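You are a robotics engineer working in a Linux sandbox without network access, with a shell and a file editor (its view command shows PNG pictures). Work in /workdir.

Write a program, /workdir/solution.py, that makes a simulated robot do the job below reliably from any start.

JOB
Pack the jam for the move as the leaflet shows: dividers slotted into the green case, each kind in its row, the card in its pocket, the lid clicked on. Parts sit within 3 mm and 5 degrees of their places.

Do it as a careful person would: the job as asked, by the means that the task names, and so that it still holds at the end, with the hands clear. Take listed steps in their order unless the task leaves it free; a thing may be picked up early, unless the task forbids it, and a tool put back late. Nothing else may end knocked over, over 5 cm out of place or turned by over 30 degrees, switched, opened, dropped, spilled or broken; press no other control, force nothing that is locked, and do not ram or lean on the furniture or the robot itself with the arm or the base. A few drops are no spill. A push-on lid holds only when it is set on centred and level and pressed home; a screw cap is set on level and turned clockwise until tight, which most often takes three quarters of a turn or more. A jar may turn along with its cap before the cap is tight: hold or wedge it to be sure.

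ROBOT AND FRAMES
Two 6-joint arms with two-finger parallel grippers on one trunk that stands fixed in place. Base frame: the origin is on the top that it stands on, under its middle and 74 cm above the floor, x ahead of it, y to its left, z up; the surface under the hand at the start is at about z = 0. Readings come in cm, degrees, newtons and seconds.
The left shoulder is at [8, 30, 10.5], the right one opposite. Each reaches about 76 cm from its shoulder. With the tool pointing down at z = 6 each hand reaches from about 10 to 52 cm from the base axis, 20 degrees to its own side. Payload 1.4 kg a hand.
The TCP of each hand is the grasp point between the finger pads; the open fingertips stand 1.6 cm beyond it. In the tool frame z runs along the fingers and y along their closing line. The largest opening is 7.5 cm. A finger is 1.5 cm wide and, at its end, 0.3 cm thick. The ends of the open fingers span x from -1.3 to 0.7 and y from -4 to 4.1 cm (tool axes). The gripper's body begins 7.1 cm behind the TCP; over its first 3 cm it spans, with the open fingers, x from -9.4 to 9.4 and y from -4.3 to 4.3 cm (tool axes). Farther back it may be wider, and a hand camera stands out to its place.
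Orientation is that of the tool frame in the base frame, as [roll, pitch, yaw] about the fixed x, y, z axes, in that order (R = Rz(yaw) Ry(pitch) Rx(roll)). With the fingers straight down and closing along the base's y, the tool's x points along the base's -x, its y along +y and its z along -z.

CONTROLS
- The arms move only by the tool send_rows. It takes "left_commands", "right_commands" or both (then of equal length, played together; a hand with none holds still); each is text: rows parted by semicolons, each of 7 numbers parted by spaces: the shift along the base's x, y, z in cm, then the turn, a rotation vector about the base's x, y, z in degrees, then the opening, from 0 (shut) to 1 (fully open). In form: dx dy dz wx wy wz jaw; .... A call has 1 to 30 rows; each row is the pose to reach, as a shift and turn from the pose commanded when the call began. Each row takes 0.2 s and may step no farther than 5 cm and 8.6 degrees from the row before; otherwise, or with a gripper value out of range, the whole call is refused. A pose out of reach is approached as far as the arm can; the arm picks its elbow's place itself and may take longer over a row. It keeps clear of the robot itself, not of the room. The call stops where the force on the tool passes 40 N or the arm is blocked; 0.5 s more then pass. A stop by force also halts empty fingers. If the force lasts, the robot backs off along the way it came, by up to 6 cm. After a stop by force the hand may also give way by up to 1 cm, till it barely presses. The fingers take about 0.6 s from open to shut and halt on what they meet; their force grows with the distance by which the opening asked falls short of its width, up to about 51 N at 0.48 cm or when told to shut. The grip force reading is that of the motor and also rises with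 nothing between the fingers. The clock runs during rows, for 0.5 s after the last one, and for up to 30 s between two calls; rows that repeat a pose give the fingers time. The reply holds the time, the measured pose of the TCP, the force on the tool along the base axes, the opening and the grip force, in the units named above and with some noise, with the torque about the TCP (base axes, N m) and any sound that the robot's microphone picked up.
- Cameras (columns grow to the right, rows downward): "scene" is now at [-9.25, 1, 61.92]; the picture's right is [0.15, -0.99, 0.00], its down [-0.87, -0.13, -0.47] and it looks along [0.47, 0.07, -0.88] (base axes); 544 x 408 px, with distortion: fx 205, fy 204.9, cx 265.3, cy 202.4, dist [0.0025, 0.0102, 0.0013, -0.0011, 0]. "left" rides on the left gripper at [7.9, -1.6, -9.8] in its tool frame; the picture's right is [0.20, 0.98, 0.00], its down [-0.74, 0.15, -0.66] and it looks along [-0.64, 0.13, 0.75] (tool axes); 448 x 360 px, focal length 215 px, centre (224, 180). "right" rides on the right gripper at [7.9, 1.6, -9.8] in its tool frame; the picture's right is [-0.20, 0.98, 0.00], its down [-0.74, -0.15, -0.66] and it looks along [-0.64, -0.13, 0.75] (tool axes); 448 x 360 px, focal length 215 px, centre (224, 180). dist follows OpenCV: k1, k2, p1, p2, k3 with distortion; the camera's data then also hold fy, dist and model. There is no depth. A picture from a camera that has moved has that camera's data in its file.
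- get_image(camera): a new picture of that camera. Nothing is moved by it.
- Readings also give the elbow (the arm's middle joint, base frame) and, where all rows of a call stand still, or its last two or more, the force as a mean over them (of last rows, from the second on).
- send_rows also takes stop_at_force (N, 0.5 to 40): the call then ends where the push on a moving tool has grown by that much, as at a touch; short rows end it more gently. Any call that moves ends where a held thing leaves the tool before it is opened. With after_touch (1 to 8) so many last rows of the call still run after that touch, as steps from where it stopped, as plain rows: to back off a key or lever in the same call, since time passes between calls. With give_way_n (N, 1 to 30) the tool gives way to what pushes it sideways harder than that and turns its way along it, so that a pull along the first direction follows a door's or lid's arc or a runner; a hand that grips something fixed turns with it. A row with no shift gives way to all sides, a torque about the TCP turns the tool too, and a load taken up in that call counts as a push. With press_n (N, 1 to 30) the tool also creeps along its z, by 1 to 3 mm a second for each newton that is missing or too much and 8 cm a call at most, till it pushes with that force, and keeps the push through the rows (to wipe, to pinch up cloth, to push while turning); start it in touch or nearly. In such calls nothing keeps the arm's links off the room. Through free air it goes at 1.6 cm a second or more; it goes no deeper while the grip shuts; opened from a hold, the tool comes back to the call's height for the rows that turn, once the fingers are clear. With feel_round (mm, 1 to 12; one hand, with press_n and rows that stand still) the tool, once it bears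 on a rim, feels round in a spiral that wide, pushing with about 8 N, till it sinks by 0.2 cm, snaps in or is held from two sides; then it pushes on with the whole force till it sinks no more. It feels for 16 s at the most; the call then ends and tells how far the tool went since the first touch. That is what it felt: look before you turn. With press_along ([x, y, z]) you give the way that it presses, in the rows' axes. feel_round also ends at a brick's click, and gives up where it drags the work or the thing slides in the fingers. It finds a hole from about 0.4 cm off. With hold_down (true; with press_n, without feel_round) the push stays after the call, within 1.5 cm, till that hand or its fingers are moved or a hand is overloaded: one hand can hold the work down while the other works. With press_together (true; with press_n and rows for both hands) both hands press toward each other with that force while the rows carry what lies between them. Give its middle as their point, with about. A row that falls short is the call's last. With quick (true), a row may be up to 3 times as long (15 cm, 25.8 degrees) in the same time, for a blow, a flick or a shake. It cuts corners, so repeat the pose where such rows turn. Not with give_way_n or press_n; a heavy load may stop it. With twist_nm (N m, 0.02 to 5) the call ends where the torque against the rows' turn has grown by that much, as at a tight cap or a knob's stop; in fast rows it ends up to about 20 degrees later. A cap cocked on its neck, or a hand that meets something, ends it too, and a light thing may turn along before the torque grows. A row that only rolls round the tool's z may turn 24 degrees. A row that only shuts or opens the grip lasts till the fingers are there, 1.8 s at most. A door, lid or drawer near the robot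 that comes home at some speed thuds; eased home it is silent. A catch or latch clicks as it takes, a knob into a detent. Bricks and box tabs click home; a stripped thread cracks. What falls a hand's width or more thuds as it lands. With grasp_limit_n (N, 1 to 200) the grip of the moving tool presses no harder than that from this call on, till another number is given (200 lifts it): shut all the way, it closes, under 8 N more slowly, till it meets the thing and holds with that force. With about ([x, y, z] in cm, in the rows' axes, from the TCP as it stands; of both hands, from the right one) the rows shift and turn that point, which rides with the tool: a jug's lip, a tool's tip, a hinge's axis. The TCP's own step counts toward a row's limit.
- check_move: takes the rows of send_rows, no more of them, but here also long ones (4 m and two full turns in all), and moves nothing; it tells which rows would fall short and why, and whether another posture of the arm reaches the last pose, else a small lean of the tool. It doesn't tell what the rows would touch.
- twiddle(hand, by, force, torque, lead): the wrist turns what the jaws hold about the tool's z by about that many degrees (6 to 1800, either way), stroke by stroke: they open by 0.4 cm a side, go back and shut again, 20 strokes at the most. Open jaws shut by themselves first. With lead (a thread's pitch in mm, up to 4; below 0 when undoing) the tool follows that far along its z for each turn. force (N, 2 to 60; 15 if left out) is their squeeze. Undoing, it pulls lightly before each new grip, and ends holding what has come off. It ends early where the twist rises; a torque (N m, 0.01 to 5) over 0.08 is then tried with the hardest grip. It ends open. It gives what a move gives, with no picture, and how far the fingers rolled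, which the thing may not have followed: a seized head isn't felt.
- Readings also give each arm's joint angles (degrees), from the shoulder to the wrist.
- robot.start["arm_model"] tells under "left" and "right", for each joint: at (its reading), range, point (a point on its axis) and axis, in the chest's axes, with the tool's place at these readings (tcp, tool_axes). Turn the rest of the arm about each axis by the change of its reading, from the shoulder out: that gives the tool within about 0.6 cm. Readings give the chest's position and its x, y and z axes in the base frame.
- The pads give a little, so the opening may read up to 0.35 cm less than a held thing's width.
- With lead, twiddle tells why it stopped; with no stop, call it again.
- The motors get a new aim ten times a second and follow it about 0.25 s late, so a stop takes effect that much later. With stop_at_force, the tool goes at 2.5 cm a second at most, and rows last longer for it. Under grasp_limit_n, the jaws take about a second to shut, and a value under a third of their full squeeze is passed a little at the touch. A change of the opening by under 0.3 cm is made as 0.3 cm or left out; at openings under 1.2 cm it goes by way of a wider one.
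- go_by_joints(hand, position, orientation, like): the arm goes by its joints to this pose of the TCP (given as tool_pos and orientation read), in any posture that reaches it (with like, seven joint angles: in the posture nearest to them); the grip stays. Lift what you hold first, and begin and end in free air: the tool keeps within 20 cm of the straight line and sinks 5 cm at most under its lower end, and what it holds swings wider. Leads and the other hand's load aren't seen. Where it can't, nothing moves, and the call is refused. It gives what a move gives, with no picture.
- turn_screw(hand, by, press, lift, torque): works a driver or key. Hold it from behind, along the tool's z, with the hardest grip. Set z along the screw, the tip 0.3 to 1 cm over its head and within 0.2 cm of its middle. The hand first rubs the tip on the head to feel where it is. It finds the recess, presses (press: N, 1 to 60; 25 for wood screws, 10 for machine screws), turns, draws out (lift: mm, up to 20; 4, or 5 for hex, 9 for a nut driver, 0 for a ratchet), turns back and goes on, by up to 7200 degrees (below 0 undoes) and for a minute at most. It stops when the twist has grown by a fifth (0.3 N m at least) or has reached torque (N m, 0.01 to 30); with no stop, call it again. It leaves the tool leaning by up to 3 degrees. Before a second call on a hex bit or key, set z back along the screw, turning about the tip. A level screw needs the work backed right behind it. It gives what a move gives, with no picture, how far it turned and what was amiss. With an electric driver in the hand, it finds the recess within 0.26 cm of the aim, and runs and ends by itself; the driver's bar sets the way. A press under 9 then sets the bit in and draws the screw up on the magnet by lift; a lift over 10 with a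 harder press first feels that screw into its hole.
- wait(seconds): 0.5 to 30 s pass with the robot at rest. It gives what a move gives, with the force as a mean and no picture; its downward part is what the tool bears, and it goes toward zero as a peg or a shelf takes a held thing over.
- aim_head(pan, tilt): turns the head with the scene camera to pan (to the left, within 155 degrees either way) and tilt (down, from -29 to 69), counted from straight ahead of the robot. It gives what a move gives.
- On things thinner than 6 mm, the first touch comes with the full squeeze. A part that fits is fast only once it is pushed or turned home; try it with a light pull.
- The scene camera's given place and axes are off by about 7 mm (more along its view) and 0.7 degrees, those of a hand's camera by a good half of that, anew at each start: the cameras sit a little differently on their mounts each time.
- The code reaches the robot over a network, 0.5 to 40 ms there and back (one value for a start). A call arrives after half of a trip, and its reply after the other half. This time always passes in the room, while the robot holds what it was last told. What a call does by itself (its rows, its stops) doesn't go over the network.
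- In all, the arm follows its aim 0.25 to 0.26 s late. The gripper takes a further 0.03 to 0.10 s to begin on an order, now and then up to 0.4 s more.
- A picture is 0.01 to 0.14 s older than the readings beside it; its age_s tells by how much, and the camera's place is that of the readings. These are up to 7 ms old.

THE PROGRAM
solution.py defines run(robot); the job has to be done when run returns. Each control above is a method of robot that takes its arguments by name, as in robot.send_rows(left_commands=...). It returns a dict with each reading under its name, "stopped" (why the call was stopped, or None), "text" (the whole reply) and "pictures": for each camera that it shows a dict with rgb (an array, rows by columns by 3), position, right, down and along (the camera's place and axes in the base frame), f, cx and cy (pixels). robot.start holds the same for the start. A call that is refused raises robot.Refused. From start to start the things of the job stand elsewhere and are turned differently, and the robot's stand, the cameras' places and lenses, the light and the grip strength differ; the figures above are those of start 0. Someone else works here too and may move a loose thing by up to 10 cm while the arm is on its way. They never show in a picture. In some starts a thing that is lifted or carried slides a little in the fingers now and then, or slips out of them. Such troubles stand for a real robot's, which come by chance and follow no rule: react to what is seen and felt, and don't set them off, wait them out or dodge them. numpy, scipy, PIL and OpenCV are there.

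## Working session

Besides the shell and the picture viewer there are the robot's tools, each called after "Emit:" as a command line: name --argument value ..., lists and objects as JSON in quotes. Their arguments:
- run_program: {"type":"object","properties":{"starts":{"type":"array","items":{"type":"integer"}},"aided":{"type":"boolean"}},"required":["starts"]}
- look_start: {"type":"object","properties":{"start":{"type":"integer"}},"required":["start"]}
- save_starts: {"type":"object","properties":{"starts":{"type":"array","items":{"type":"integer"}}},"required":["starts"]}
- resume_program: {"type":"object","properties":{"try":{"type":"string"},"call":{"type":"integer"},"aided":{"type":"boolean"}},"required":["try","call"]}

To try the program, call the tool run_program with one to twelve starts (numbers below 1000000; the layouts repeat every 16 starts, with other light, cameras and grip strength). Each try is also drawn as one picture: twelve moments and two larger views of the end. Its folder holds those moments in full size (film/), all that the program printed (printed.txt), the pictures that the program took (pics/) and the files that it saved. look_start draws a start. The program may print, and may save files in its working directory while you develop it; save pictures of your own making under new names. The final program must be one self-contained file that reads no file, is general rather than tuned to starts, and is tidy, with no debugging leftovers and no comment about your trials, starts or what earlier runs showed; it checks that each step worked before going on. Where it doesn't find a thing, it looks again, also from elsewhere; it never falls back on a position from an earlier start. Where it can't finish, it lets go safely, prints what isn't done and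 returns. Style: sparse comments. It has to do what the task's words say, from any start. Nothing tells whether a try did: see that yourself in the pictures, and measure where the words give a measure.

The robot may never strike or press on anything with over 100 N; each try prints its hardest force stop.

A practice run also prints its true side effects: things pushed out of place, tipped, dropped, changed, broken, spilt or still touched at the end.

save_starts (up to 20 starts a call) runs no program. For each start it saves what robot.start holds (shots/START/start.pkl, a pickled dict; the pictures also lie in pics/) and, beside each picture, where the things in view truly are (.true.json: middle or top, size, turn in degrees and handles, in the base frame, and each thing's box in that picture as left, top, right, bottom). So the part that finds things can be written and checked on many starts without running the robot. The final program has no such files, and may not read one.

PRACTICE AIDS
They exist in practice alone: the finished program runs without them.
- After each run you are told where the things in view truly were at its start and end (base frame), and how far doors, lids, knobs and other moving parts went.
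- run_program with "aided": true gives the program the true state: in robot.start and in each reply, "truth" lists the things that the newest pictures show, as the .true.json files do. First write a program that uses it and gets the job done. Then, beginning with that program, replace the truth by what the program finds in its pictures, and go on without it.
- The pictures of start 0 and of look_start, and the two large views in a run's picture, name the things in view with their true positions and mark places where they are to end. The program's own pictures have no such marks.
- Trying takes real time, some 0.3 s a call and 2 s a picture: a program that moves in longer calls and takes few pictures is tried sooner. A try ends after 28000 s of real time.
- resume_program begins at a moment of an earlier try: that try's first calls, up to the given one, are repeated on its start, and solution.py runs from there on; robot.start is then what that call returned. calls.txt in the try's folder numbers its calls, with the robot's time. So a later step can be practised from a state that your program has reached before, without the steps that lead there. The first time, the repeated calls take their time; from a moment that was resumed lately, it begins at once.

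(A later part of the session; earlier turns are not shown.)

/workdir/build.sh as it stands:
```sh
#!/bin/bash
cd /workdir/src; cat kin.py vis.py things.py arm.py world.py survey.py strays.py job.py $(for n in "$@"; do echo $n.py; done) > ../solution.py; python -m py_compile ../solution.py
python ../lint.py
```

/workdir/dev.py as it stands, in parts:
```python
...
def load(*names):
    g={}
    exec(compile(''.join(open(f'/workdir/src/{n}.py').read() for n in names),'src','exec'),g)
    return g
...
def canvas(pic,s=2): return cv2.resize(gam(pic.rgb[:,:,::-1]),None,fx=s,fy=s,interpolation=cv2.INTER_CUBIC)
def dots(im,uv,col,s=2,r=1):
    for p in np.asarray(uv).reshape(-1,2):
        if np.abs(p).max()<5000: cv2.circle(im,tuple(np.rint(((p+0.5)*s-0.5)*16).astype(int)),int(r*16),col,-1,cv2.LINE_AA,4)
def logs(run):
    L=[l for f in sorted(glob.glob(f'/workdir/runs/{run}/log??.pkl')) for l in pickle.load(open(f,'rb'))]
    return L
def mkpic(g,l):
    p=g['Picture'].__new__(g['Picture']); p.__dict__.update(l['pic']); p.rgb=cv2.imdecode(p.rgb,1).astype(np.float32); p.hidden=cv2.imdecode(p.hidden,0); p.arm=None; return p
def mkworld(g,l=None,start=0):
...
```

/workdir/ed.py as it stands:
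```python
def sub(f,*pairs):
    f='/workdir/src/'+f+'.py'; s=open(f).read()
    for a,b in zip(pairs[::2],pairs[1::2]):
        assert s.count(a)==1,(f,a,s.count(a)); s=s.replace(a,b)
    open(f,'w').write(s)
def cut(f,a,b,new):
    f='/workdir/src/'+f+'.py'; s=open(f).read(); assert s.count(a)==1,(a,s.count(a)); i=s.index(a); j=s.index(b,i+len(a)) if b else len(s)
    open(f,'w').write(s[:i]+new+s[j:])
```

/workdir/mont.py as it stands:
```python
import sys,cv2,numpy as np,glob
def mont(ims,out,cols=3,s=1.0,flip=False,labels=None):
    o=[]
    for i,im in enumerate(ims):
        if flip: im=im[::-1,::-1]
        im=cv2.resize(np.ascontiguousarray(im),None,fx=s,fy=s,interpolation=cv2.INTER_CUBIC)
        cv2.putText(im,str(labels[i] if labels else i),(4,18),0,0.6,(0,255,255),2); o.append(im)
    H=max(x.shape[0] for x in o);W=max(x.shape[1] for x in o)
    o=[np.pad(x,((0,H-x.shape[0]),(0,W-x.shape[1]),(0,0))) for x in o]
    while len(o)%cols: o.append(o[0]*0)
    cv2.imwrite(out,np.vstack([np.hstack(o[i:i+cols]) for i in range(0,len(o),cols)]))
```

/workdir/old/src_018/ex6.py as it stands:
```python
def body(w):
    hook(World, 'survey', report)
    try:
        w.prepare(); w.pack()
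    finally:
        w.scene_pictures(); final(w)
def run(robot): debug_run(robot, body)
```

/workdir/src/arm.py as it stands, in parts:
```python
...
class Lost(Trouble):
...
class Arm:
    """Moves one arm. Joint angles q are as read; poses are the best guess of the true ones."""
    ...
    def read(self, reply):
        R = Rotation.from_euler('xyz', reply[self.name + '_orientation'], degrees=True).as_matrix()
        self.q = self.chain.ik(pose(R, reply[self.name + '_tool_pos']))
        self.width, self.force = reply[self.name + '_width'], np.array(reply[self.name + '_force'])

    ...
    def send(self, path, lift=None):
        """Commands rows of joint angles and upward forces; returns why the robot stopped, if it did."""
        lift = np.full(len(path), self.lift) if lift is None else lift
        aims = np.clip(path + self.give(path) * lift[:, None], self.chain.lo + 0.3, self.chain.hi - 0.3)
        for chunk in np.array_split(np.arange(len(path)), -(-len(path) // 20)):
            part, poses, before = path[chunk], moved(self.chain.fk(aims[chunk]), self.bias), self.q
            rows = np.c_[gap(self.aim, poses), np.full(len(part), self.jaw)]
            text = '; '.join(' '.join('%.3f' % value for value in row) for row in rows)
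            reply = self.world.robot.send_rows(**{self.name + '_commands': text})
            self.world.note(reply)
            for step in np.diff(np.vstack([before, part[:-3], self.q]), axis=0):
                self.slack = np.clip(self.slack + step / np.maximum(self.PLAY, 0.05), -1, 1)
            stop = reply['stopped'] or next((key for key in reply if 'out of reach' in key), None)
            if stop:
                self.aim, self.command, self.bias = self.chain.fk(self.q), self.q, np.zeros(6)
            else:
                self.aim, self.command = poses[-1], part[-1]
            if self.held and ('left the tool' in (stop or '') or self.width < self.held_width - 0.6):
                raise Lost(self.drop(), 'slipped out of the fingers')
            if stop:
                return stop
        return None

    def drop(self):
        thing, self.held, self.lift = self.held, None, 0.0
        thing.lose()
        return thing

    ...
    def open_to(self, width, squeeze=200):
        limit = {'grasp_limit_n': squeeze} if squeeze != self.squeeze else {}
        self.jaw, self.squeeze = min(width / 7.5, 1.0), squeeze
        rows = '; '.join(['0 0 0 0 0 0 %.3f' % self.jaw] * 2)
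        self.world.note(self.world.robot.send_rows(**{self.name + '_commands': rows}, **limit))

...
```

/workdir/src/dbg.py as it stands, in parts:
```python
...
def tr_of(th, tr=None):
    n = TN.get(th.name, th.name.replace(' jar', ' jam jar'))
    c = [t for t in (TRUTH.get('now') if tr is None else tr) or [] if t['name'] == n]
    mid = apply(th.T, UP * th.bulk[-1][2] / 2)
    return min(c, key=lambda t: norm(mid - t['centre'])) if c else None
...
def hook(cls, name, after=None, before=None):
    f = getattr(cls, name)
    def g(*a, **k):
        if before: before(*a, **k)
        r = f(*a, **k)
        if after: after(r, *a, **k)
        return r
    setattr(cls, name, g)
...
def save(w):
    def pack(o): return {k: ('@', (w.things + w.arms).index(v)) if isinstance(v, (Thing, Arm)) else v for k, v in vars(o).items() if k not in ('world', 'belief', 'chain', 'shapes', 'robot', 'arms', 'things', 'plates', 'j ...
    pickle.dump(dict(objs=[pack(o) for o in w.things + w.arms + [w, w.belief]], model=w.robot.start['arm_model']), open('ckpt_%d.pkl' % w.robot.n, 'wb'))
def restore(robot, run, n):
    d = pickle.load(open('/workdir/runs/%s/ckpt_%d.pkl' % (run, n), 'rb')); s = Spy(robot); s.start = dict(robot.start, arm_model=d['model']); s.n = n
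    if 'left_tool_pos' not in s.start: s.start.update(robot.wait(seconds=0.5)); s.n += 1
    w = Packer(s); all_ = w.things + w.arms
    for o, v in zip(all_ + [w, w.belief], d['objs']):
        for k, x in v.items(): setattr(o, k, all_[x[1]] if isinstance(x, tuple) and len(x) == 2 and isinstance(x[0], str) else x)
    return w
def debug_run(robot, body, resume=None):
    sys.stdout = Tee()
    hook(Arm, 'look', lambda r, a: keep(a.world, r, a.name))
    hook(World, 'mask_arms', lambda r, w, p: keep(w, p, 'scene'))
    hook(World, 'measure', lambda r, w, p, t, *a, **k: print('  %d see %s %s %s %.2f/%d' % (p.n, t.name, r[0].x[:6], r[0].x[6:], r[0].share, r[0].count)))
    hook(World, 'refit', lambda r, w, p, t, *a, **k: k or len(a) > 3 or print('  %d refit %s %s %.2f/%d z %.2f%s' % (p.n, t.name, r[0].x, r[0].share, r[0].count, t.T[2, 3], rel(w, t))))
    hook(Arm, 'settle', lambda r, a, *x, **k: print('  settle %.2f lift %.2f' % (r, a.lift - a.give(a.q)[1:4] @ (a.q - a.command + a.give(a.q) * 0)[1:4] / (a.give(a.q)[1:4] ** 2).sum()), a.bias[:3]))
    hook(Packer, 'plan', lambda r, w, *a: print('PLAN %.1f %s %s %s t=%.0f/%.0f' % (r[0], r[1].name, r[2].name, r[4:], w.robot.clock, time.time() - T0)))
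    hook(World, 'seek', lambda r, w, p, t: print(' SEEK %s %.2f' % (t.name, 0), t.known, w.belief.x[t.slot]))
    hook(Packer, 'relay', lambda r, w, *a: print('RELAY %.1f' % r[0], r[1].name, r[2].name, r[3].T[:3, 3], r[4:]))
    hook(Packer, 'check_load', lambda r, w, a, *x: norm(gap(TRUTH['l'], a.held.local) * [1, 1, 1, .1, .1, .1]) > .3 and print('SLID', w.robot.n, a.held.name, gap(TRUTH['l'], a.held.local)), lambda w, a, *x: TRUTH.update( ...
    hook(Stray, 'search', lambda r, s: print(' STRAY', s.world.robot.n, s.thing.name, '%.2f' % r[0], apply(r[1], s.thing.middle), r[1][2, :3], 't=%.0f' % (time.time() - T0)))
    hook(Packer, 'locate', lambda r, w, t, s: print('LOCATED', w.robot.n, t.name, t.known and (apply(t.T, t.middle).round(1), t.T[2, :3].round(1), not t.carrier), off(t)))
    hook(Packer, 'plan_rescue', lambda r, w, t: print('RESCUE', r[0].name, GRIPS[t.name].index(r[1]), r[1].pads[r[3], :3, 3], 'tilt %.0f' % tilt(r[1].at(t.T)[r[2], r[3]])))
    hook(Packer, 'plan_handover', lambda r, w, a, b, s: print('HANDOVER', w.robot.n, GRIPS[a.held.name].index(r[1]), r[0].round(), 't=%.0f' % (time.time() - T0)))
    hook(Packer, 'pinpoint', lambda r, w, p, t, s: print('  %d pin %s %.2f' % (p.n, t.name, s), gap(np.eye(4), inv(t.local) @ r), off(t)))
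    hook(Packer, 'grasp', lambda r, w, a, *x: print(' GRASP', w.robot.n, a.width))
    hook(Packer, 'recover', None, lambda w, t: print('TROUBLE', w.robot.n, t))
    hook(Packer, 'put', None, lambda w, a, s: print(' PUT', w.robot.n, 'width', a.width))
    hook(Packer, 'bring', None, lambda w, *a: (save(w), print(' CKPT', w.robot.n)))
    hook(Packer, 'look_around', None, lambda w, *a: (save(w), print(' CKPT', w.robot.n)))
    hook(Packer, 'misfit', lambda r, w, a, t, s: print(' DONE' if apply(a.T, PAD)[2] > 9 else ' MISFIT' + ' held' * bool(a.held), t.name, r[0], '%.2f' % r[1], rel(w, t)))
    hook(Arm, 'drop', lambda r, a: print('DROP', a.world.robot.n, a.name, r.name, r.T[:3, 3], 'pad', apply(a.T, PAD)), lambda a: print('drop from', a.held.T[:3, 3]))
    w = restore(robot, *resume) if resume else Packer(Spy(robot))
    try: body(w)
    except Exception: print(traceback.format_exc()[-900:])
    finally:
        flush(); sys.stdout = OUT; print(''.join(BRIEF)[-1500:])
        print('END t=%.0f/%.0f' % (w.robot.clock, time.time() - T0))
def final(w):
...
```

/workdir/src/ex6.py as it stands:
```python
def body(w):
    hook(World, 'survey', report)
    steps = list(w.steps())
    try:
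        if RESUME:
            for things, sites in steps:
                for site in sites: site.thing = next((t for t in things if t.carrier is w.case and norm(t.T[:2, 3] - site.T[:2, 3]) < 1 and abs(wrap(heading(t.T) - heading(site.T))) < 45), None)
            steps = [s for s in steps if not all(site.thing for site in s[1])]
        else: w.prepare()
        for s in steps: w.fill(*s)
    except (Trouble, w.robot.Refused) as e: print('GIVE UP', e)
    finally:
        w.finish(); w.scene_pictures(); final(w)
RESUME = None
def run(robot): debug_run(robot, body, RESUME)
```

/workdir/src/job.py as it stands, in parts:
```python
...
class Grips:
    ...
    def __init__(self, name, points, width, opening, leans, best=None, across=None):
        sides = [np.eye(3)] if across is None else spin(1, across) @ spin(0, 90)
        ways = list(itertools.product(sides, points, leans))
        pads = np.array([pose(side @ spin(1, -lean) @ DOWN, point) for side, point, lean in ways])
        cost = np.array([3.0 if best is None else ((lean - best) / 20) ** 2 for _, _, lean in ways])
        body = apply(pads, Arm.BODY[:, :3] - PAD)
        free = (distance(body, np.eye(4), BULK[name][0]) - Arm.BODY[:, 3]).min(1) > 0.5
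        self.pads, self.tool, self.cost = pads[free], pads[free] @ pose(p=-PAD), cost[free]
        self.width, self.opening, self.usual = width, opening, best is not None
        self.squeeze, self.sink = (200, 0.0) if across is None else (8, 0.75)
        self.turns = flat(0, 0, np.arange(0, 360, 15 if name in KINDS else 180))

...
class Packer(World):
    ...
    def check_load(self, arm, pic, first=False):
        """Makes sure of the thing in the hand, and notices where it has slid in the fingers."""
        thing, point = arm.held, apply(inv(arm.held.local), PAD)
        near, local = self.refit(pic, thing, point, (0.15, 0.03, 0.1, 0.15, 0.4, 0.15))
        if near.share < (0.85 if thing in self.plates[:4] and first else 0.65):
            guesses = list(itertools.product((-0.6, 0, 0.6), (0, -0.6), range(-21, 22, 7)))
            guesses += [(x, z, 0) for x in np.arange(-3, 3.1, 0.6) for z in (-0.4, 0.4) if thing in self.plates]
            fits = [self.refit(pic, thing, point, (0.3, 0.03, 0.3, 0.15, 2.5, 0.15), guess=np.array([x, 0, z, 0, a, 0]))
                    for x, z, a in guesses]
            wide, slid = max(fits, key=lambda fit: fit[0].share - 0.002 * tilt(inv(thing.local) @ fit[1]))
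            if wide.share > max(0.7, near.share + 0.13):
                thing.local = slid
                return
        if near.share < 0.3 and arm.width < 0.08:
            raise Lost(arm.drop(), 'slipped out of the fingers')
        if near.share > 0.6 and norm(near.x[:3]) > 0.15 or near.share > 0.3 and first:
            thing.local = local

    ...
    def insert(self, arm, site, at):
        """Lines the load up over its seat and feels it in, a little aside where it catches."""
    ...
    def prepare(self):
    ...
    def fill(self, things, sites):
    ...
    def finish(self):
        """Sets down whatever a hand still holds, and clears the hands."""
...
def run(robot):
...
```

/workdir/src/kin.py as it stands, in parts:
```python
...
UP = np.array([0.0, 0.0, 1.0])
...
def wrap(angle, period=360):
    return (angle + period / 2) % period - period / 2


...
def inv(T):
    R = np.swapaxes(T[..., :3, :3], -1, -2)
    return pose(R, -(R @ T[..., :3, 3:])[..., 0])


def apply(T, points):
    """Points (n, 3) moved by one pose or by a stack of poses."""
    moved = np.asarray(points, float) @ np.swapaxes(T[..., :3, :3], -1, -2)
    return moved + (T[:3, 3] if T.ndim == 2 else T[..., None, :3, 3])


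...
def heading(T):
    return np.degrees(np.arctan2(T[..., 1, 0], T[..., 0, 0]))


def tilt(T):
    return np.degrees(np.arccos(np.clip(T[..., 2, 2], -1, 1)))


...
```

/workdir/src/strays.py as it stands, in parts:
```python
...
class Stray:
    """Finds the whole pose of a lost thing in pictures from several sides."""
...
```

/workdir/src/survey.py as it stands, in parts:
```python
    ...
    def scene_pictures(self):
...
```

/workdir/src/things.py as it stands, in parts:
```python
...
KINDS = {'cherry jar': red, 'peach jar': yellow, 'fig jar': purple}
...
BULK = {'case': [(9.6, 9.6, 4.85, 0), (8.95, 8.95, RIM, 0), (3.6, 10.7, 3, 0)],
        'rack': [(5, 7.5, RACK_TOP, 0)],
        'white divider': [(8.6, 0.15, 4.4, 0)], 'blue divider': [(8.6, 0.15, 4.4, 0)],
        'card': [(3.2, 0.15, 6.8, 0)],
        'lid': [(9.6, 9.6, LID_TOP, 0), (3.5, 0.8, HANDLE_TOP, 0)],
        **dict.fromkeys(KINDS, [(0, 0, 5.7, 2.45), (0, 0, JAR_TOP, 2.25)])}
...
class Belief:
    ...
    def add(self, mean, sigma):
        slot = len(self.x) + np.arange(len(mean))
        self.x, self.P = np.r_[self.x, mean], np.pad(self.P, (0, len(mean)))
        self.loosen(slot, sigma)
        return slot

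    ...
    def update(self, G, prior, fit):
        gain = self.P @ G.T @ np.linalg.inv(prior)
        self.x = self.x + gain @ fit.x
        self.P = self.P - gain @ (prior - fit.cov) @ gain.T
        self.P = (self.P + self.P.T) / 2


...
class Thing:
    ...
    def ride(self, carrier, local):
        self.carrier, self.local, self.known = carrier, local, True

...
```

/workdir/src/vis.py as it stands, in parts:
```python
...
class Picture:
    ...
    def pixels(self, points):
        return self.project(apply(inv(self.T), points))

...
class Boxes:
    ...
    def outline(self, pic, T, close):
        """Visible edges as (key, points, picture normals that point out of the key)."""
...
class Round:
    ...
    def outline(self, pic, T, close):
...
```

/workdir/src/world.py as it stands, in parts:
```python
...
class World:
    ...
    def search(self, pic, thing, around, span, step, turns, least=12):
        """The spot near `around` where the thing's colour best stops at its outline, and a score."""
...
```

```bash
cd /workdir; cat > e2.py <<'E'
from ed import *
sub('job',"""        cost = np.array([3.0 if best is None else ((lean - best) / 20) ** 2 for _, _, lean in ways])
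""","""        if best is None:
            cost = 4 - np.tanh(apply(inv(pads), [UP * BULK[name][0][2] / 2])[:, 0, 0] / 2)
        else:
            cost = ((np.array(leans) - best) / 20) ** 2
""")
sub('arm',"self.width < self.held_width - 0.6)","self.width < max(self.held_width - 0.6, 0.07))")
sub('job',"""        if near.share < 0.3 and arm.width < 0.08:
            raise Lost(arm.drop(), 'slipped out of the fingers')
""","")
sub('dbg',"        for s in steps: w.fill(*s)","        for s in steps:\n            if s[0][0].name not in SKIP: w.fill(*s)","RESUME = None\ndef","RESUME = None\ndef") if 0 else None
E
python e2.py; cat src/ex6.py; grep -n "held_width" src/*.py
```

```text
def body(w):
    hook(World, 'survey', report)
    steps = list(w.steps())
    try:
        if RESUME:
            for things, sites in steps:
                for site in sites: site.thing = next((t for t in things if t.carrier is w.case and norm(t.T[:2, 3] - site.T[:2, 3]) < 1 and abs(wrap(heading(t.T) - heading(site.T))) < 45), None)
            steps = [s for s in steps if not all(site.thing for site in s[1])]
        else: w.prepare()
        for s in steps: w.fill(*s)
    except (Trouble, w.robot.Refused) as e: print('GIVE UP', e)
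    finally:
        w.finish(); w.scene_pictures(); final(w)
RESUME = None
def run(robot): debug_run(robot, body, RESUME)
src/arm.py:50:        self.jaw, self.squeeze, self.held, self.held_width = 1.0, 200, None, 0.0
src/arm.py:153:            if self.held and ('left the tool' in (stop or '') or self.width < max(self.held_width - 0.6, 0.07)):
src/job.py:392:        arm.held, arm.held_width, arm.lift = thing, arm.width, WEIGHTS[thing.name]
```

```bash
cd /workdir; cat > src/ex10.py <<'E'
# fake drops: each thing named in CHANCE falls once, some rows after its first grasp
FUSE, DONE, RNG = [None], set(), [None]
def light(r, w, arm, thing, *a):
    RNG[0] = RNG[0] or np.random.default_rng(int(abs(w.robot.start['left_force'][0] * 1e3 + w.robot.start['right_tool_pos'][2] * 1e4)) + SEED)
    FUSE[0] = None
    if id(thing) not in DONE and thing.name in CHANCE:
        DONE.add(id(thing))
        if RNG[0].random() < CHANCE[thing.name]: FUSE[0] = int(RNG[0].uniform(*ROWS))
hook(Packer, 'grasp', light)
plain_send = Arm.send
def send(a, path, lift=None):
    k = FUSE[0]
    if k is None or not a.held or lift is not None: return plain_send(a, path, lift)
    if k >= len(path):
        FUSE[0] -= len(path); return plain_send(a, path)
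    FUSE[0] = None
    if k > 16: plain_send(a, path[:k - 16]); path, k = path[k - 16:], 16
    path, held, jaw = path[:k + 3], a.held, (a.held_width + 1.2) / 7.5
    a.jaw, a.held = np.where(np.arange(len(path)) < k, 0, jaw), None
    plain_send(a, path); a.open_to(jaw * 7.5); a.open_to(0); a.held = held
    raise Lost(a.drop(), 'FAKE fell')
Arm.send = send
def body(w):
    steps = [s for s in w.steps() if s[0][0].name not in SKIP]
    try:
        w.prepare()
        for s in steps: w.fill(*s)
    except (Trouble, w.robot.Refused) as e: print('GIVE UP', e)
    finally:
        w.finish(); w.scene_pictures(); final(w)
PLATES = ['white divider', 'blue divider', 'card']
E
cat > src/ex11.py <<'E'
CHANCE, ROWS, SEED, SKIP = dict.fromkeys(PLATES, 1.0), (4, 28), 0, list(KINDS) + ['lid']
E
./build.sh dbg ex6 ex10 ex11; cp -r src old/src_021
```

```text
ATTR? w sum 288
```

Emit:
run_program --starts '[0,1,3,4,5,11]' --aided true

```text
start 0: the program ran to its end; ended at 164 s after 103 calls; force stops 0; side effects: none; picture: runs/021_start0/film.png
truly, at the start (base frame, cm): jam case middle [27.1, 15.1, 2.6], turned -90.0 degrees; white divider middle [36.7, -4.5, 3.0], turned 155.0 degrees; blue divider middle [34.2, -9.9, 3.0], turned 155.0 degrees; white divider middle [35.4, -7.2, 3.0], turned 155.0 degrees; blue divider middle [32.9, -12.7, 3.0], turned 155.0 degrees; fragile card middle [31.6, -15.4, 4.2], turned 155.0 degrees; cherry jam jar middle [24.1, 32.4, 3.4], turned -98.0 degrees; cherry jam jar middle [43.3, 37.4, 3.4], turned 53.0 degrees; peach jam jar middle [34.2, 34.0, 3.4], turned -115.0 degrees; peach jam jar middle [14.2, 47.1, 3.4], turned -55.0 degrees; peach jam jar middle [34.7, 46.8, 3.4], turned -75.0 degrees;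 fig jam jar middle [0.3, 18.0, 3.4], turned -115.0 degrees; fig jam jar middle [25.7, 54.9, 3.4], turned 25.0 degrees; fig jam jar middle [10.9, 9.5, 3.4], turned -38.0 degrees; clear lid middle [27.7, -33.6, 2.8], turned -169.0 degrees; slotted block middle [34.2, -9.9, 1.1], turned -115.0 degrees
truly, at the end (base frame, cm): jam case middle [27.1, 15.1, 2.6], turned -90.0 degrees; white divider middle [39.3, -1.1, 0.2], turned 152.0 degrees; blue divider middle [34.2, -9.9, 3.0], turned 155.0 degrees; white divider middle [35.4, -7.2, 3.0], turned 155.0 degrees; blue divider middle [32.9, -12.7, 3.0], turned 155.0 degrees; fragile card middle [31.6, -15.4, 4.2], turned 155.0 degrees; cherry jam jar middle [24.1, 32.4, 3.4], turned -98.0 degrees; cherry jam jar middle [23.8, 41.5, 3.4], turned 169.0 degrees; cherry jam jar middle [43.3, 37.4, 3.4], turned 53.0 degrees; peach jam jar middle [34.2, 34.0, 3.4], turned -115.0 degrees; peach jam jar middle [14.2, 47.1, 3.4], turned -55.0 degrees; peach jam jar middle [34.7, 46.8, 3.4], turned -75.0 degrees; fig jam jar middle [0.3, 18.0, 3.4], turned -115.0 degrees; fig jam jar middle [25.7, 54.9, 3.4], turned 25.0 degrees; fig jam jar middle [10.9, 9.5, 3.4], turned -38.0 degrees; clear lid middle [27.7, -33.6, 2.8], turned -169.0 degrees
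drop from [35.09  6.45  9.63]
DROP 76 left white divider [35.13  6.38  0.  ] pad [34.5   7.5  12.97]
TROUBLE 76 the white divider FAKE fell
LOCATED 95 white divider (array([38.7, -1.1,  1. ]), array([ 0.,  1., -0.]), False) | true [ 0.6   0.02 -0.8 ] tilt 90/90
FINAL  w1852/90 b2299 w2280 b2539 f3365 cj952 cj1020 cj979 pj662 pj1374 pj735 fj2170 fj420 fj1091 c4890
r is self.case] or loose, [s for s in sites if not s.thing])
    ~~~~~~~~~~^^^^^^^^^^^^^^^^^^^^^^^^^^^^^^^^^^^^^^^^^^^^^^^^^^^^^^^^^^^^^^^^^^^^^^^^^^^^^^^^^^^^^^^^^^
  File "solution.py", line 2047, in g
    if before: before(*a, **k)
               ~~~~~~^^^^^^^^^
  File "solution.py", line 2098, in <lambda>
    hook(Packer, 'bring', None, lambda w, *a: (save(w), print(' CKPT', w.robot.n)))
                                               ~~~~^^^
  File "solution.py", line 2071, in save
    pickle.dump(dict(objs=[pack(o) for o in w.things + w.arms + [w, w.belief]], model=w.robot.start['arm_model']), open('ckpt_%d.pkl' % w.robot.n, 'wb'))
    ~~~~~~~~~~~^^^^^^^^^^^^^^^^^^^^^^^^^^^^^^^^^^^^^^^^^^^^^^^^^^^^^^^^^^^^^^^^^^^^^^^^^^^^^^^^^^^^^^^^^^^^^^^^^^^^^^^^^^^^^^^^^^^^^^^^^^^^^^^^^^^^^^^^^^
_pickle.PicklingError: Can't pickle <class '<run_path>.Table'>: import of module '<run_path>' failed


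END t=164/194

start 1: the program ran to its end; ended at 156 s after 97 calls; force stops 0; side effects: none; picture: runs/021_start1/film.png
truly, at the start (base frame, cm): jam case middle [35.5, -16.2, 2.6], turned -90.0 degrees; white divider middle [28.3, -30.8, 3.0], turned -178.0 degrees; blue divider middle [28.5, -36.8, 3.0], turned -178.0 degrees; white divider middle [28.4, -33.8, 3.0], turned -178.0 degrees; blue divider middle [28.6, -39.8, 3.0], turned -178.0 degrees; fragile card middle [28.7, -42.8, 4.2], turned -178.0 degrees; cherry jam jar middle [38.1, -0.1, 3.4], turned -13.0 degrees; cherry jam jar middle [18.0, -21.1, 3.4], turned 46.0 degrees; cherry jam jar middle [29.0, 7.3, 3.4], turned 109.0 degrees; peach jam jar middle [43.3, 15.8, 3.4], turned -120.0 degrees; peach jam jar middle [21.5, 30.2, 3.4], turned -65.0 degrees; peach jam jar middle [8.3, 12.3, 3.4], turned -13.0 degrees; fig jam jar middle [46.0, 5.5, 3.4], turned -18.0 degrees; fig jam jar middle [58.1, 12.4, 3.4], turned 179.0 degrees; fig jam jar middle [20.6, -13.1, 3.4], turned -95.0 degrees; clear lid middle [37.4, -62.9, 2.8], turned 140.0 degrees
truly, at the end (base frame, cm): jam case middle [35.5, -16.2, 2.6], turned -90.0 degrees; white divider middle [34.2, -20.0, 3.6], turned -117.0 degrees; blue divider middle [28.5, -36.8, 3.0], turned -178.0 degrees; white divider middle [28.4, -33.8, 3.0], turned -178.0 degrees; blue divider middle [28.6, -39.8, 3.0], turned -178.0 degrees; fragile card middle [28.7, -42.8, 4.2], turned -178.0 degrees; cherry jam jar middle [38.1, -0.1, 3.4], turned -13.0 degrees; cherry jam jar middle [18.0, -21.1, 3.4], turned 46.0 degrees; cherry jam jar middle [29.0, 7.3, 3.4], turned 109.0 degrees; peach jam jar middle [43.3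, 15.8, 3.4], turned -120.0 degrees; peach jam jar middle [21.5, 30.2, 3.4], turned -65.0 degrees; peach jam jar middle [8.3, 12.3, 3.4], turned -13.0 degrees; fig jam jar middle [46.0, 5.5, 3.4], turned -18.0 degrees; fig jam jar middle [58.1, 12.4, 3.4], turned 179.0 degrees; fig jam jar middle [20.6, -13.1, 3.4], turned -95.0 degrees; clear lid middle [37.4, -62.9, 2.8], turned 140.0 degrees
drop from [ 38.   -16.34   9.26]
DROP 71 right white divider [ 37.98 -16.34   0.  ] pad [ 37.96 -17.56  12.58]
TROUBLE 71 the white divider FAKE fell
LOCATED 90 white divider (array([ 32.9, -20.1,   3.9]), array([-0.3, -0.9, -0.2]), False) | true [ 1.27  0.09 -0.31] tilt 99/104
FINAL  w407/99 b1922 w1823 b2197 f2676 cj423 cj2402 cj1301 pj763 pj1463 pj2782 fj1592 fj2792 fj1001 c4692
r is self.case] or loose, [s for s in sites if not s.thing])
    ~~~~~~~~~~^^^^^^^^^^^^^^^^^^^^^^^^^^^^^^^^^^^^^^^^^^^^^^^^^^^^^^^^^^^^^^^^^^^^^^^^^^^^^^^^^^^^^^^^^^
  File "solution.py", line 2047, in g
    if before: before(*a, **k)
               ~~~~~~^^^^^^^^^
  File "solution.py", line 2098, in <lambda>
    hook(Packer, 'bring', None, lambda w, *a: (save(w), print(' CKPT', w.robot.n)))
                                               ~~~~^^^
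  File "solution.py", line 2071, in save
    pickle.dump(dict(objs=[pack(o) for o in w.things + w.arms + [w, w.belief]], model=w.robot.start['arm_model']), open('ckpt_%d.pkl' % w.robot.n, 'wb'))
    ~~~~~~~~~~~^^^^^^^^^^^^^^^^^^^^^^^^^^^^^^^^^^^^^^^^^^^^^^^^^^^^^^^^^^^^^^^^^^^^^^^^^^^^^^^^^^^^^^^^^^^^^^^^^^^^^^^^^^^^^^^^^^^^^^^^^^^^^^^^^^^^^^^^^^
_pickle.PicklingError: Can't pickle <class '<run_path>.Table'>: import of module '<run_path>' failed


END t=156/190

start 3: the program ran to its end; ended at 152 s after 98 calls; force stops 0; side effects: none; picture: runs/021_start3/film.png
truly, at the start (base frame, cm): jam case middle [35.4, -3.4, 2.6], turned 89.0 degrees; white divider middle [39.4, -20.6, 3.0], turned 176.0 degrees; blue divider middle [39.1, -26.6, 3.0], turned 176.0 degrees; white divider middle [39.2, -23.6, 3.0], turned 176.0 degrees; blue divider middle [38.9, -29.6, 3.0], turned 176.0 degrees; fragile card middle [38.7, -32.6, 4.2], turned 176.0 degrees; cherry jam jar middle [25.6, 34.2, 3.4], turned 83.0 degrees; cherry jam jar middle [33.6, 11.9, 3.4], turned 15.0 degrees; cherry jam jar middle [38.1, 36.8, 3.4], turned -149.0 degrees; peach jam jar middle [28.5, 24.7, 3.4], turned 140.0 degrees; peach jam jar middle [54.7, 18.9, 3.4], turned -16.0 degrees; peach jam jar middle [51.0, 36.2, 3.4], turned -102.0 degrees; fig jam jar middle [43.4, 12.2, 3.4], turned 139.0 degrees; fig jam jar middle [17.4, -18.1, 3.4], turned 58.0 degrees; fig jam jar middle [5.8, 8.4, 3.4], turned 96.0 degrees; clear lid middle [34.4, -52.2, 2.8], turned 47.0 degrees
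truly, at the end (base frame, cm): jam case middle [35.4, -3.4, 2.6], turned 89.0 degrees; white divider middle [39.0, -15.7, 0.2], turned 178.0 degrees; blue divider middle [39.1, -26.6, 3.0], turned 176.0 degrees; white divider middle [39.2, -23.6, 3.0], turned 176.0 degrees; blue divider middle [38.9, -29.6, 3.0], turned 176.0 degrees; fragile card middle [38.7, -32.6, 4.2], turned 176.0 degrees; cherry jam jar middle [25.6, 34.2, 3.4], turned 83.0 degrees; cherry jam jar middle [33.6, 11.9, 3.4], turned 15.0 degrees; cherry jam jar middle [38.1, 36.8, 3.4], turned -149.0 degrees; peach jam jar middle [28.5, 24.7, 3.4], turned 140.0 degrees; peach jam jar middle [54.7, 18.9, 3.4], turned -16.0 degrees; peach jam jar middle [51.0, 36.2, 3.4], turned -102.0 degrees; fig jam jar middle [43.4, 12.2, 3.4], turned 139.0 degrees; fig jam jar middle [17.4, -18.1, 3.4], turned 58.0 degrees; fig jam jar middle [5.8, 8.4, 3.4], turned 96.0 degrees; clear lid middle [34.4, -52.2, 2.8], turned 47.0 degrees
drop from [ 38.59 -17.56  10.23]
DROP 73 right white divider [ 38.58 -17.56   0.  ] pad [ 37.32 -17.99  13.57]
TROUBLE 73 the white divider FAKE fell
LOCATED 91 white divider (array([ 39.2, -17.4,   0.6]), array([-0.1,  1. ,  0. ]), False) | true [-0.2   1.71 -0.39] tilt 90/89
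FINAL  w1255/90 b2073 w2022 b2363 f2973 cj446 cj507 cj857 pj697 pj1954 pj1558 fj315 fj2320 fj3511 c4901
r is self.case] or loose, [s for s in sites if not s.thing])
    ~~~~~~~~~~^^^^^^^^^^^^^^^^^^^^^^^^^^^^^^^^^^^^^^^^^^^^^^^^^^^^^^^^^^^^^^^^^^^^^^^^^^^^^^^^^^^^^^^^^^
  File "solution.py", line 2047, in g
    if before: before(*a, **k)
               ~~~~~~^^^^^^^^^
  File "solution.py", line 2098, in <lambda>
    hook(Packer, 'bring', None, lambda w, *a: (save(w), print(' CKPT', w.robot.n)))
                                               ~~~~^^^
  File "solution.py", line 2071, in save
    pickle.dump(dict(objs=[pack(o) for o in w.things + w.arms + [w, w.belief]], model=w.robot.start['arm_model']), open('ckpt_%d.pkl' % w.robot.n, 'wb'))
    ~~~~~~~~~~~^^^^^^^^^^^^^^^^^^^^^^^^^^^^^^^^^^^^^^^^^^^^^^^^^^^^^^^^^^^^^^^^^^^^^^^^^^^^^^^^^^^^^^^^^^^^^^^^^^^^^^^^^^^^^^^^^^^^^^^^^^^^^^^^^^^^^^^^^^
_pickle.PicklingError: Can't pickle <class '<run_path>.Table'>: import of module '<run_path>' failed


END t=152/168

start 4: the program ran to its end; ended at 145 s after 96 calls; force stops 0; side effects: none; picture: runs/021_start4/film.png
truly, at the start (base frame, cm): jam case middle [36.6, -21.4, 2.6], turned -82.0 degrees; white divider middle [27.6, -35.6, 3.0], turned -178.0 degrees; blue divider middle [27.8, -41.6, 3.0], turned -178.0 degrees; white divider middle [27.7, -38.6, 3.0], turned -178.0 degrees; blue divider middle [27.9, -44.6, 3.0], turned -178.0 degrees; cherry jam jar middle [16.0, 2.6, 3.4], turned 96.0 degrees; cherry jam jar middle [24.9, -2.3, 3.4], turned -9.0 degrees; cherry jam jar middle [46.3, -5.6, 3.4], turned -121.0 degrees; peach jam jar middle [9.3, 11.7, 3.4], turned 85.0 degrees; peach jam jar middle [18.5, -17.7, 3.4], turned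 131.0 degrees; peach jam jar middle [35.2, -4.4, 3.4], turned 62.0 degrees; fig jam jar middle [41.2, 10.9, 3.4], turned -87.0 degrees; fig jam jar middle [54.5, 15.2, 3.4], turned -18.0 degrees; fig jam jar middle [28.1, 5.3, 3.4], turned 110.0 degrees; clear lid middle [31.8, -65.1, 2.8], turned -72.0 degrees; slotted block middle [27.8, -41.6, 1.1], turned -88.0 degrees
truly, at the end (base frame, cm): jam case middle [36.6, -21.4, 2.6], turned -82.0 degrees; white divider middle [27.9, -35.5, 4.4], turned -176.0 degrees; blue divider middle [27.8, -41.6, 3.0], turned -178.0 degrees; white divider middle [27.7, -38.6, 3.0], turned -178.0 degrees; blue divider middle [27.9, -44.6, 3.0], turned -178.0 degrees; fragile card middle [28.0, -47.6, 4.2], turned -178.0 degrees; cherry jam jar middle [16.0, 2.6, 3.4], turned 96.0 degrees; cherry jam jar middle [24.9, -2.3, 3.4], turned -9.0 degrees; cherry jam jar middle [46.3, -5.6, 3.4], turned -121.0 degrees; peach jam jar middle [9.3, 11.7, 3.4], turned 85.0 degrees; peach jam jar middle [18.5, -17.7, 3.4], turned 131.0 degrees; peach jam jar middle [35.2, -4.4, 3.4], turned 62.0 degrees; fig jam jar middle [41.2, 10.9, 3.4], turned -87.0 degrees; fig jam jar middle [54.5, 15.2, 3.4], turned -18.0 degrees; fig jam jar middle [28.1, 5.3, 3.4], turned 110.0 degrees; clear lid middle [31.8, -65.1, 2.8], turned -72.0 degrees
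drop from [ 29.45 -34.4   10.23]
DROP 71 right white divider [ 29.44 -34.4    0.  ] pad [ 28.19 -34.88  13.47]
TROUBLE 71 the white divider FAKE fell
LOCATED 89 white divider (array([ 27.1, -35.8,   4.8]), array([0., 0., 1.]), False) | true [ 0.81  0.26 -0.43] tilt 0/1
FINAL  w1528 b1994 w1811 b2256 f2487 cj2374 cj1569 cj588 pj2306 pj1802 pj87 fj1447 fj2817 fj201 c4433
r is self.case] or loose, [s for s in sites if not s.thing])
    ~~~~~~~~~~^^^^^^^^^^^^^^^^^^^^^^^^^^^^^^^^^^^^^^^^^^^^^^^^^^^^^^^^^^^^^^^^^^^^^^^^^^^^^^^^^^^^^^^^^^
  File "solution.py", line 2047, in g
    if before: before(*a, **k)
               ~~~~~~^^^^^^^^^
  File "solution.py", line 2098, in <lambda>
    hook(Packer, 'bring', None, lambda w, *a: (save(w), print(' CKPT', w.robot.n)))
                                               ~~~~^^^
  File "solution.py", line 2071, in save
    pickle.dump(dict(objs=[pack(o) for o in w.things + w.arms + [w, w.belief]], model=w.robot.start['arm_model']), open('ckpt_%d.pkl' % w.robot.n, 'wb'))
    ~~~~~~~~~~~^^^^^^^^^^^^^^^^^^^^^^^^^^^^^^^^^^^^^^^^^^^^^^^^^^^^^^^^^^^^^^^^^^^^^^^^^^^^^^^^^^^^^^^^^^^^^^^^^^^^^^^^^^^^^^^^^^^^^^^^^^^^^^^^^^^^^^^^^^
_pickle.PicklingError: Can't pickle <class '<run_path>.Table'>: import of module '<run_path>' failed


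END t=145/179

start 5: the program ran to its end; ended at 150 s after 98 calls; force stops 0; side effects: none; picture: runs/021_start5/film.png
truly, at the start (base frame, cm): jam case middle [24.5, -16.1, 2.6], turned -72.0 degrees; white divider middle [31.9, -34.1, 3.0], turned 170.0 degrees; blue divider middle [30.9, -40.0, 3.0], turned 170.0 degrees; white divider middle [31.4, -37.0, 3.0], turned 170.0 degrees; blue divider middle [30.4, -42.9, 3.0], turned 170.0 degrees; cherry jam jar middle [38.6, 30.6, 3.4], turned 168.0 degrees; cherry jam jar middle [35.4, 9.0, 3.4], turned 51.0 degrees; cherry jam jar middle [48.1, 17.7, 3.4], turned -122.0 degrees; peach jam jar middle [9.0, 11.8, 3.4], turned 18.0 degrees; peach jam jar middle [32.9, 1.1, 3.4], turned -75.0 degrees; peach jam jar middle [34.3, 21.9, 3.4], turned 45.0 degrees; fig jam jar middle [44.4, -1.5, 3.4], turned 108.0 degrees; fig jam jar middle [44.7, -24.3, 3.4], turned 134.0 degrees; fig jam jar middle [44.8, -11.4, 3.4], turned 54.0 degrees; clear lid middle [34.8, -63.2, 2.8], turned 178.0 degrees; slotted block middle [30.9, -40.0, 1.1], turned -100.0 degrees
truly, at the end (base frame, cm): jam case middle [24.5, -16.1, 2.6], turned -72.0 degrees; white divider middle [31.6, -27.1, 0.2], turned -170.0 degrees; blue divider middle [30.9, -40.0, 3.0], turned 170.0 degrees; white divider middle [31.4, -37.0, 3.0], turned 170.0 degrees; blue divider middle [30.4, -42.9, 3.0], turned 170.0 degrees; fragile card middle [29.9, -45.9, 4.2], turned 170.0 degrees; cherry jam jar middle [38.6, 30.6, 3.4], turned 168.0 degrees; cherry jam jar middle [35.4, 9.0, 3.4], turned 51.0 degrees; cherry jam jar middle [48.1, 17.7, 3.4], turned -122.0 degrees; peach jam jar middle [9.0, 11.8, 3.4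], turned 18.0 degrees; peach jam jar middle [32.9, 1.1, 3.4], turned -75.0 degrees; peach jam jar middle [34.3, 21.9, 3.4], turned 45.0 degrees; fig jam jar middle [44.4, -1.5, 3.4], turned 108.0 degrees; fig jam jar middle [44.7, -24.3, 3.4], turned 134.0 degrees; fig jam jar middle [44.8, -11.4, 3.4], turned 54.0 degrees; clear lid middle [34.8, -63.2, 2.8], turned 178.0 degrees
solution.py:1054: RuntimeWarning: Mean of empty slice.
  sides = np.convolve(wood[i + 4:i + 16].mean(0), np.r_[[1] * 10, [-1] * 89, [1] * 10], 'same')
  ret = um.true_divide(
HEARD 70 heard: thud [0.9, -0.3, 0.5] [0.4, -0.1, 0.3]
drop from [ 33.11 -23.7   10.08]
DROP 72 right white divider [ 33.08 -23.72   0.  ] pad [ 32.25 -24.8   13.35]
TROUBLE 72 the white divider FAKE fell
LOCATED 91 white divider (array([ 33.5, -26.7,   0.6]), array([-0.1,  1. , -0. ]), False) | true [-1.89 -0.41 -0.44] tilt 90/91
FINAL  w1288/90 b2184 w2215 b2458 f3054 cj2138 cj1196 cj2642 pj697 pj1286 pj2059 fj2880 fj2209 fj2612 c4848
r is self.case] or loose, [s for s in sites if not s.thing])
    ~~~~~~~~~~^^^^^^^^^^^^^^^^^^^^^^^^^^^^^^^^^^^^^^^^^^^^^^^^^^^^^^^^^^^^^^^^^^^^^^^^^^^^^^^^^^^^^^^^^^
  File "solution.py", line 2047, in g
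    if before: before(*a, **k)
               ~~~~~~^^^^^^^^^
  File "solution.py", line 2098, in <lambda>
    hook(Packer, 'bring', None, lambda w, *a: (save(w), print(' CKPT', w.robot.n)))
                                               ~~~~^^^
  File "solution.py", line 2071, in save
    pickle.dump(dict(objs=[pack(o) for o in w.things + w.arms + [w, w.belief]], model=w.robot.start['arm_model']), open('ckpt_%d.pkl' % w.robot.n, 'wb'))
    ~~~~~~~~~~~^^^^^^^^^^^^^^^^^^^^^^^^^^^^^^^^^^^^^^^^^^^^^^^^^^^^^^^^^^^^^^^^^^^^^^^^^^^^^^^^^^^^^^^^^^^^^^^^^^^^^^^^^^^^^^^^^^^^^^^^^^^^^^^^^^^^^^^^^^
_pickle.PicklingError: Can't pickle <class '<run_path>.Table'>: import of module '<run_path>' failed


END t=150/183

start 11: the program ran to its end; ended at 161 s after 103 calls; force stops 0; side effects: none; picture: runs/021_start11/film.png
truly, at the start (base frame, cm): jam case middle [33.3, -6.6, 2.6], turned -89.0 degrees; white divider middle [23.4, -24.2, 3.0], turned -151.0 degrees; blue divider middle [26.3, -29.4, 3.0], turned -151.0 degrees; white divider middle [24.8, -26.8, 3.0], turned -151.0 degrees; blue divider middle [27.7, -32.0, 3.0], turned -151.0 degrees; fragile card middle [29.2, -34.6, 4.2], turned -151.0 degrees; cherry jam jar middle [36.4, 12.1, 3.4], turned -40.0 degrees; cherry jam jar middle [14.9, 24.0, 3.4], turned -59.0 degrees; cherry jam jar middle [20.2, 11.1, 3.4], turned -88.0 degrees; peach jam jar middle [60.4, 21.9, 3.4], turned 152.0 degrees; peach jam jar middle [42.1, 37.3, 3.4], turned -63.0 degrees; peach jam jar middle [13.1, 14.8, 3.4], turned 89.0 degrees; fig jam jar middle [46.5, 18.2, 3.4], turned 43.0 degrees; fig jam jar middle [15.6, -12.4, 3.4], turned -104.0 degrees; fig jam jar middle [10.1, -3.3, 3.4], turned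 77.0 degrees; clear lid middle [41.5, -52.1, 2.8], turned -19.0 degrees
truly, at the end (base frame, cm): jam case middle [33.3, -6.6, 2.6], turned -89.0 degrees; white divider middle [36.8, -8.7, 5.2], turned -89.0 degrees; blue divider middle [26.3, -29.4, 3.0], turned -151.0 degrees; white divider middle [24.8, -26.8, 3.0], turned -151.0 degrees; blue divider middle [27.7, -32.0, 3.0], turned -151.0 degrees; fragile card middle [29.2, -34.6, 4.2], turned -151.0 degrees; cherry jam jar middle [36.4, 12.1, 3.4], turned -40.0 degrees; cherry jam jar middle [14.9, 24.0, 3.4], turned -59.0 degrees; cherry jam jar middle [20.2, 11.1, 3.4], turned -88.0 degrees; peach jam jar middle [60.4, 21.9, 3.4], turned 152.0 degrees; peach jam jar middle [42.1, 37.3, 3.4], turned -63.0 degrees; peach jam jar middle [13.1, 14.8, 3.4], turned 89.0 degrees; fig jam jar middle [46.5, 18.2, 3.4], turned 43.0 degrees; fig jam jar middle [15.6, -12.4, 3.4], turned -104.0 degrees; fig jam jar middle [10.1, -3.3, 3.4], turned 77.0 degrees; clear lid middle [41.5, -52.1, 2.8], turned -19.0 degrees
drop from [37.02 -5.85  6.12]
DROP 75 right white divider [37.01 -5.86  0.  ] pad [37.05 -7.23  9.37]
TROUBLE 75 the white divider FAKE fell
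LOCATED 95 white divider (array([36.9, -8. ,  5.3]), array([-0.3,  0.1,  1. ]), False) | true [-0.08 -0.75 -0.06] tilt 19/17
FINAL  w338/19 b2129 w2108 b2332 f2839 cj324 cj2441 cj1929 pj2704 pj930 pj2051 fj1896 fj1251 fj1798 c4635
r is self.case] or loose, [s for s in sites if not s.thing])
    ~~~~~~~~~~^^^^^^^^^^^^^^^^^^^^^^^^^^^^^^^^^^^^^^^^^^^^^^^^^^^^^^^^^^^^^^^^^^^^^^^^^^^^^^^^^^^^^^^^^^
  File "solution.py", line 2047, in g
    if before: before(*a, **k)
               ~~~~~~^^^^^^^^^
  File "solution.py", line 2098, in <lambda>
    hook(Packer, 'bring', None, lambda w, *a: (save(w), print(' CKPT', w.robot.n)))
                                               ~~~~^^^
  File "solution.py", line 2071, in save
    pickle.dump(dict(objs=[pack(o) for o in w.things + w.arms + [w, w.belief]], model=w.robot.start['arm_model']), open('ckpt_%d.pkl' % w.robot.n, 'wb'))
    ~~~~~~~~~~~^^^^^^^^^^^^^^^^^^^^^^^^^^^^^^^^^^^^^^^^^^^^^^^^^^^^^^^^^^^^^^^^^^^^^^^^^^^^^^^^^^^^^^^^^^^^^^^^^^^^^^^^^^^^^^^^^^^^^^^^^^^^^^^^^^^^^^^^^^
_pickle.PicklingError: Can't pickle <class '<run_path>.Table'>: import of module '<run_path>' failed


END t=162/178
```

```bash
cd /workdir; python - <<'E'
from ed import *
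sub('dbg',"k: ('@', (w.things + w.arms).index(v)) if isinstance(v, (Thing, Arm)) else v","k: ('@', (w.things + w.arms + [Table]).index(v)) if isinstance(v, (Thing, Arm)) or v is Table else v",
"all_[x[1]] if","(all_ + [Table])[x[1]] if","print(traceback.format_exc()[-900:])","print(' '.join(l.strip() for l in traceback.format_exc().split('\\n') if '~' not in l and '^' not in l)[-350:])")
E
cat > t31.py <<'E'
# offline Stray on logged look-overs: run[:k-th]
from dev import *
import time,re
g=load('kin','vis','things','arm','world','survey','strays','job','dbg'); globals().update(g)
def cases(r):
    L=logs(r); txt=open(f'runs/{r}/debug.txt').read()
    for m in re.finditer(r' STRAY (\d+) ([a-z ]+) (-?\d\.\d\d) \[([^\]]*)\]',txt):
        n=int(m[1]); P=[l for l in L if l['n']<=n]; V=[]
        for l in P[::-1]:
            if l['tag']=='scene' or len(V)==5: break
            V.insert(0,l)
        S=[l for l in P if l['tag']=='scene'][-3:]
        w=mkworld(g,V[-1]); th=next(t for t in w.things if t.name==m[2] and not t.known)
        yield n,w,th,[mkpic(g,l) for l in V],[mkpic(g,l) for l in S],[t for l in V+S for t in l['truth'] or []]
if __name__=='__main__':
    ims=[];lab=[]
    for a in sys.argv[1:]:
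        r,*k=a.split(':')
        for n,w,th,V,S,tr in cases(r):
            if k and str(n) not in k[0].split(','): continue
            t0=time.time(); score,T=w.pose_of(th,th.xy,V,S) if hasattr(w,'pose_of') else Stray(w,th,th.xy,V+S).search()
            th.ride(Table,T); t=tr_of(th,tr)
            print(r,n,th.name,'%.2f'%score,np.array(t['centre'])-apply(T,th.middle),'tilt %d/%.0f'%(t['tilt'],tilt(T)),'yaw %.0f'%wrap(t['yaw']-heading(T),180),'%.1fs'%(time.time()-t0))
            for p in V[::1 if len(sys.argv)<5 else 2]:
                im=canvas(p,1); u,v=p.pixels(apply(T,th.middle)).astype(int)
                for s in th.shapes:
                    for _,P,N in s.outline(p,inv(p.T)@T,False)[:3]: dots(im,p.pixels(apply(T,P[::2])),(255,0,255),1,.7)
                u=np.clip(u,130,318); v=np.clip(v,100,190); ims.append(im[v-100:v+100,u-130:u+130]); lab.append(f'{r[9:]} {n}')
    mont(ims[:36],'v/a.png',5 if len(sys.argv)<5 else 6,1,labels=lab)
E
python t31.py 021_start{0,1,3,4,5,11}; python - <<'E'
from dev import *
for s in (0,1,3,4,5,11):
    L=logs(f'021_start{s}'); print(s,np.array(L[3]['state']['leaflet']),np.array(L[-1]['state']['leaflet']),[(t['centre'],t['size'],t['yaw']) for l in L[:3] for t in l['truth'] or [] if 'leaf' in t['name']][:1])
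E
```

```text
021_start0 95 white divider 0.61 [ 0.6   0.02 -0.8 ] tilt 90/90 yaw 1 2.3s
021_start1 90 white divider 0.90 [ 1.27  0.09 -0.31] tilt 99/76 yaw 1 2.3s
021_start3 91 white divider 0.58 [-0.2   1.71 -0.39] tilt 90/91 yaw 2 2.2s
021_start4 89 white divider 0.49 [ 0.81  0.26 -0.43] tilt 0/1 yaw -0 2.3s
021_start5 91 white divider 0.82 [-1.89 -0.41 -0.44] tilt 90/89 yaw -4 2.3s
021_start11 95 white divider 0.77 [-0.08 -0.75 -0.06] tilt 19/17 yaw -2 2.4s
0 [47. 10. 23.] [47.5  9.  23. ] [([57.3, 9.3, 13.3], [42.0, 19.3, 26.5], -89.0)]
1 [ 52. -19.  23.] [ 51. -19.  23.] []
3 [49.5 -8.5 23. ] [ 52. -11.  23.] []
4 [ 52.  -13.5  23. ] [ 51. -15.  23.] []
5 [69. 51. 23.] [ 52.5 -13.5  23. ] []
11 [ 48.5 -16.5  23. ] [ 47. -16.  23.] []
```

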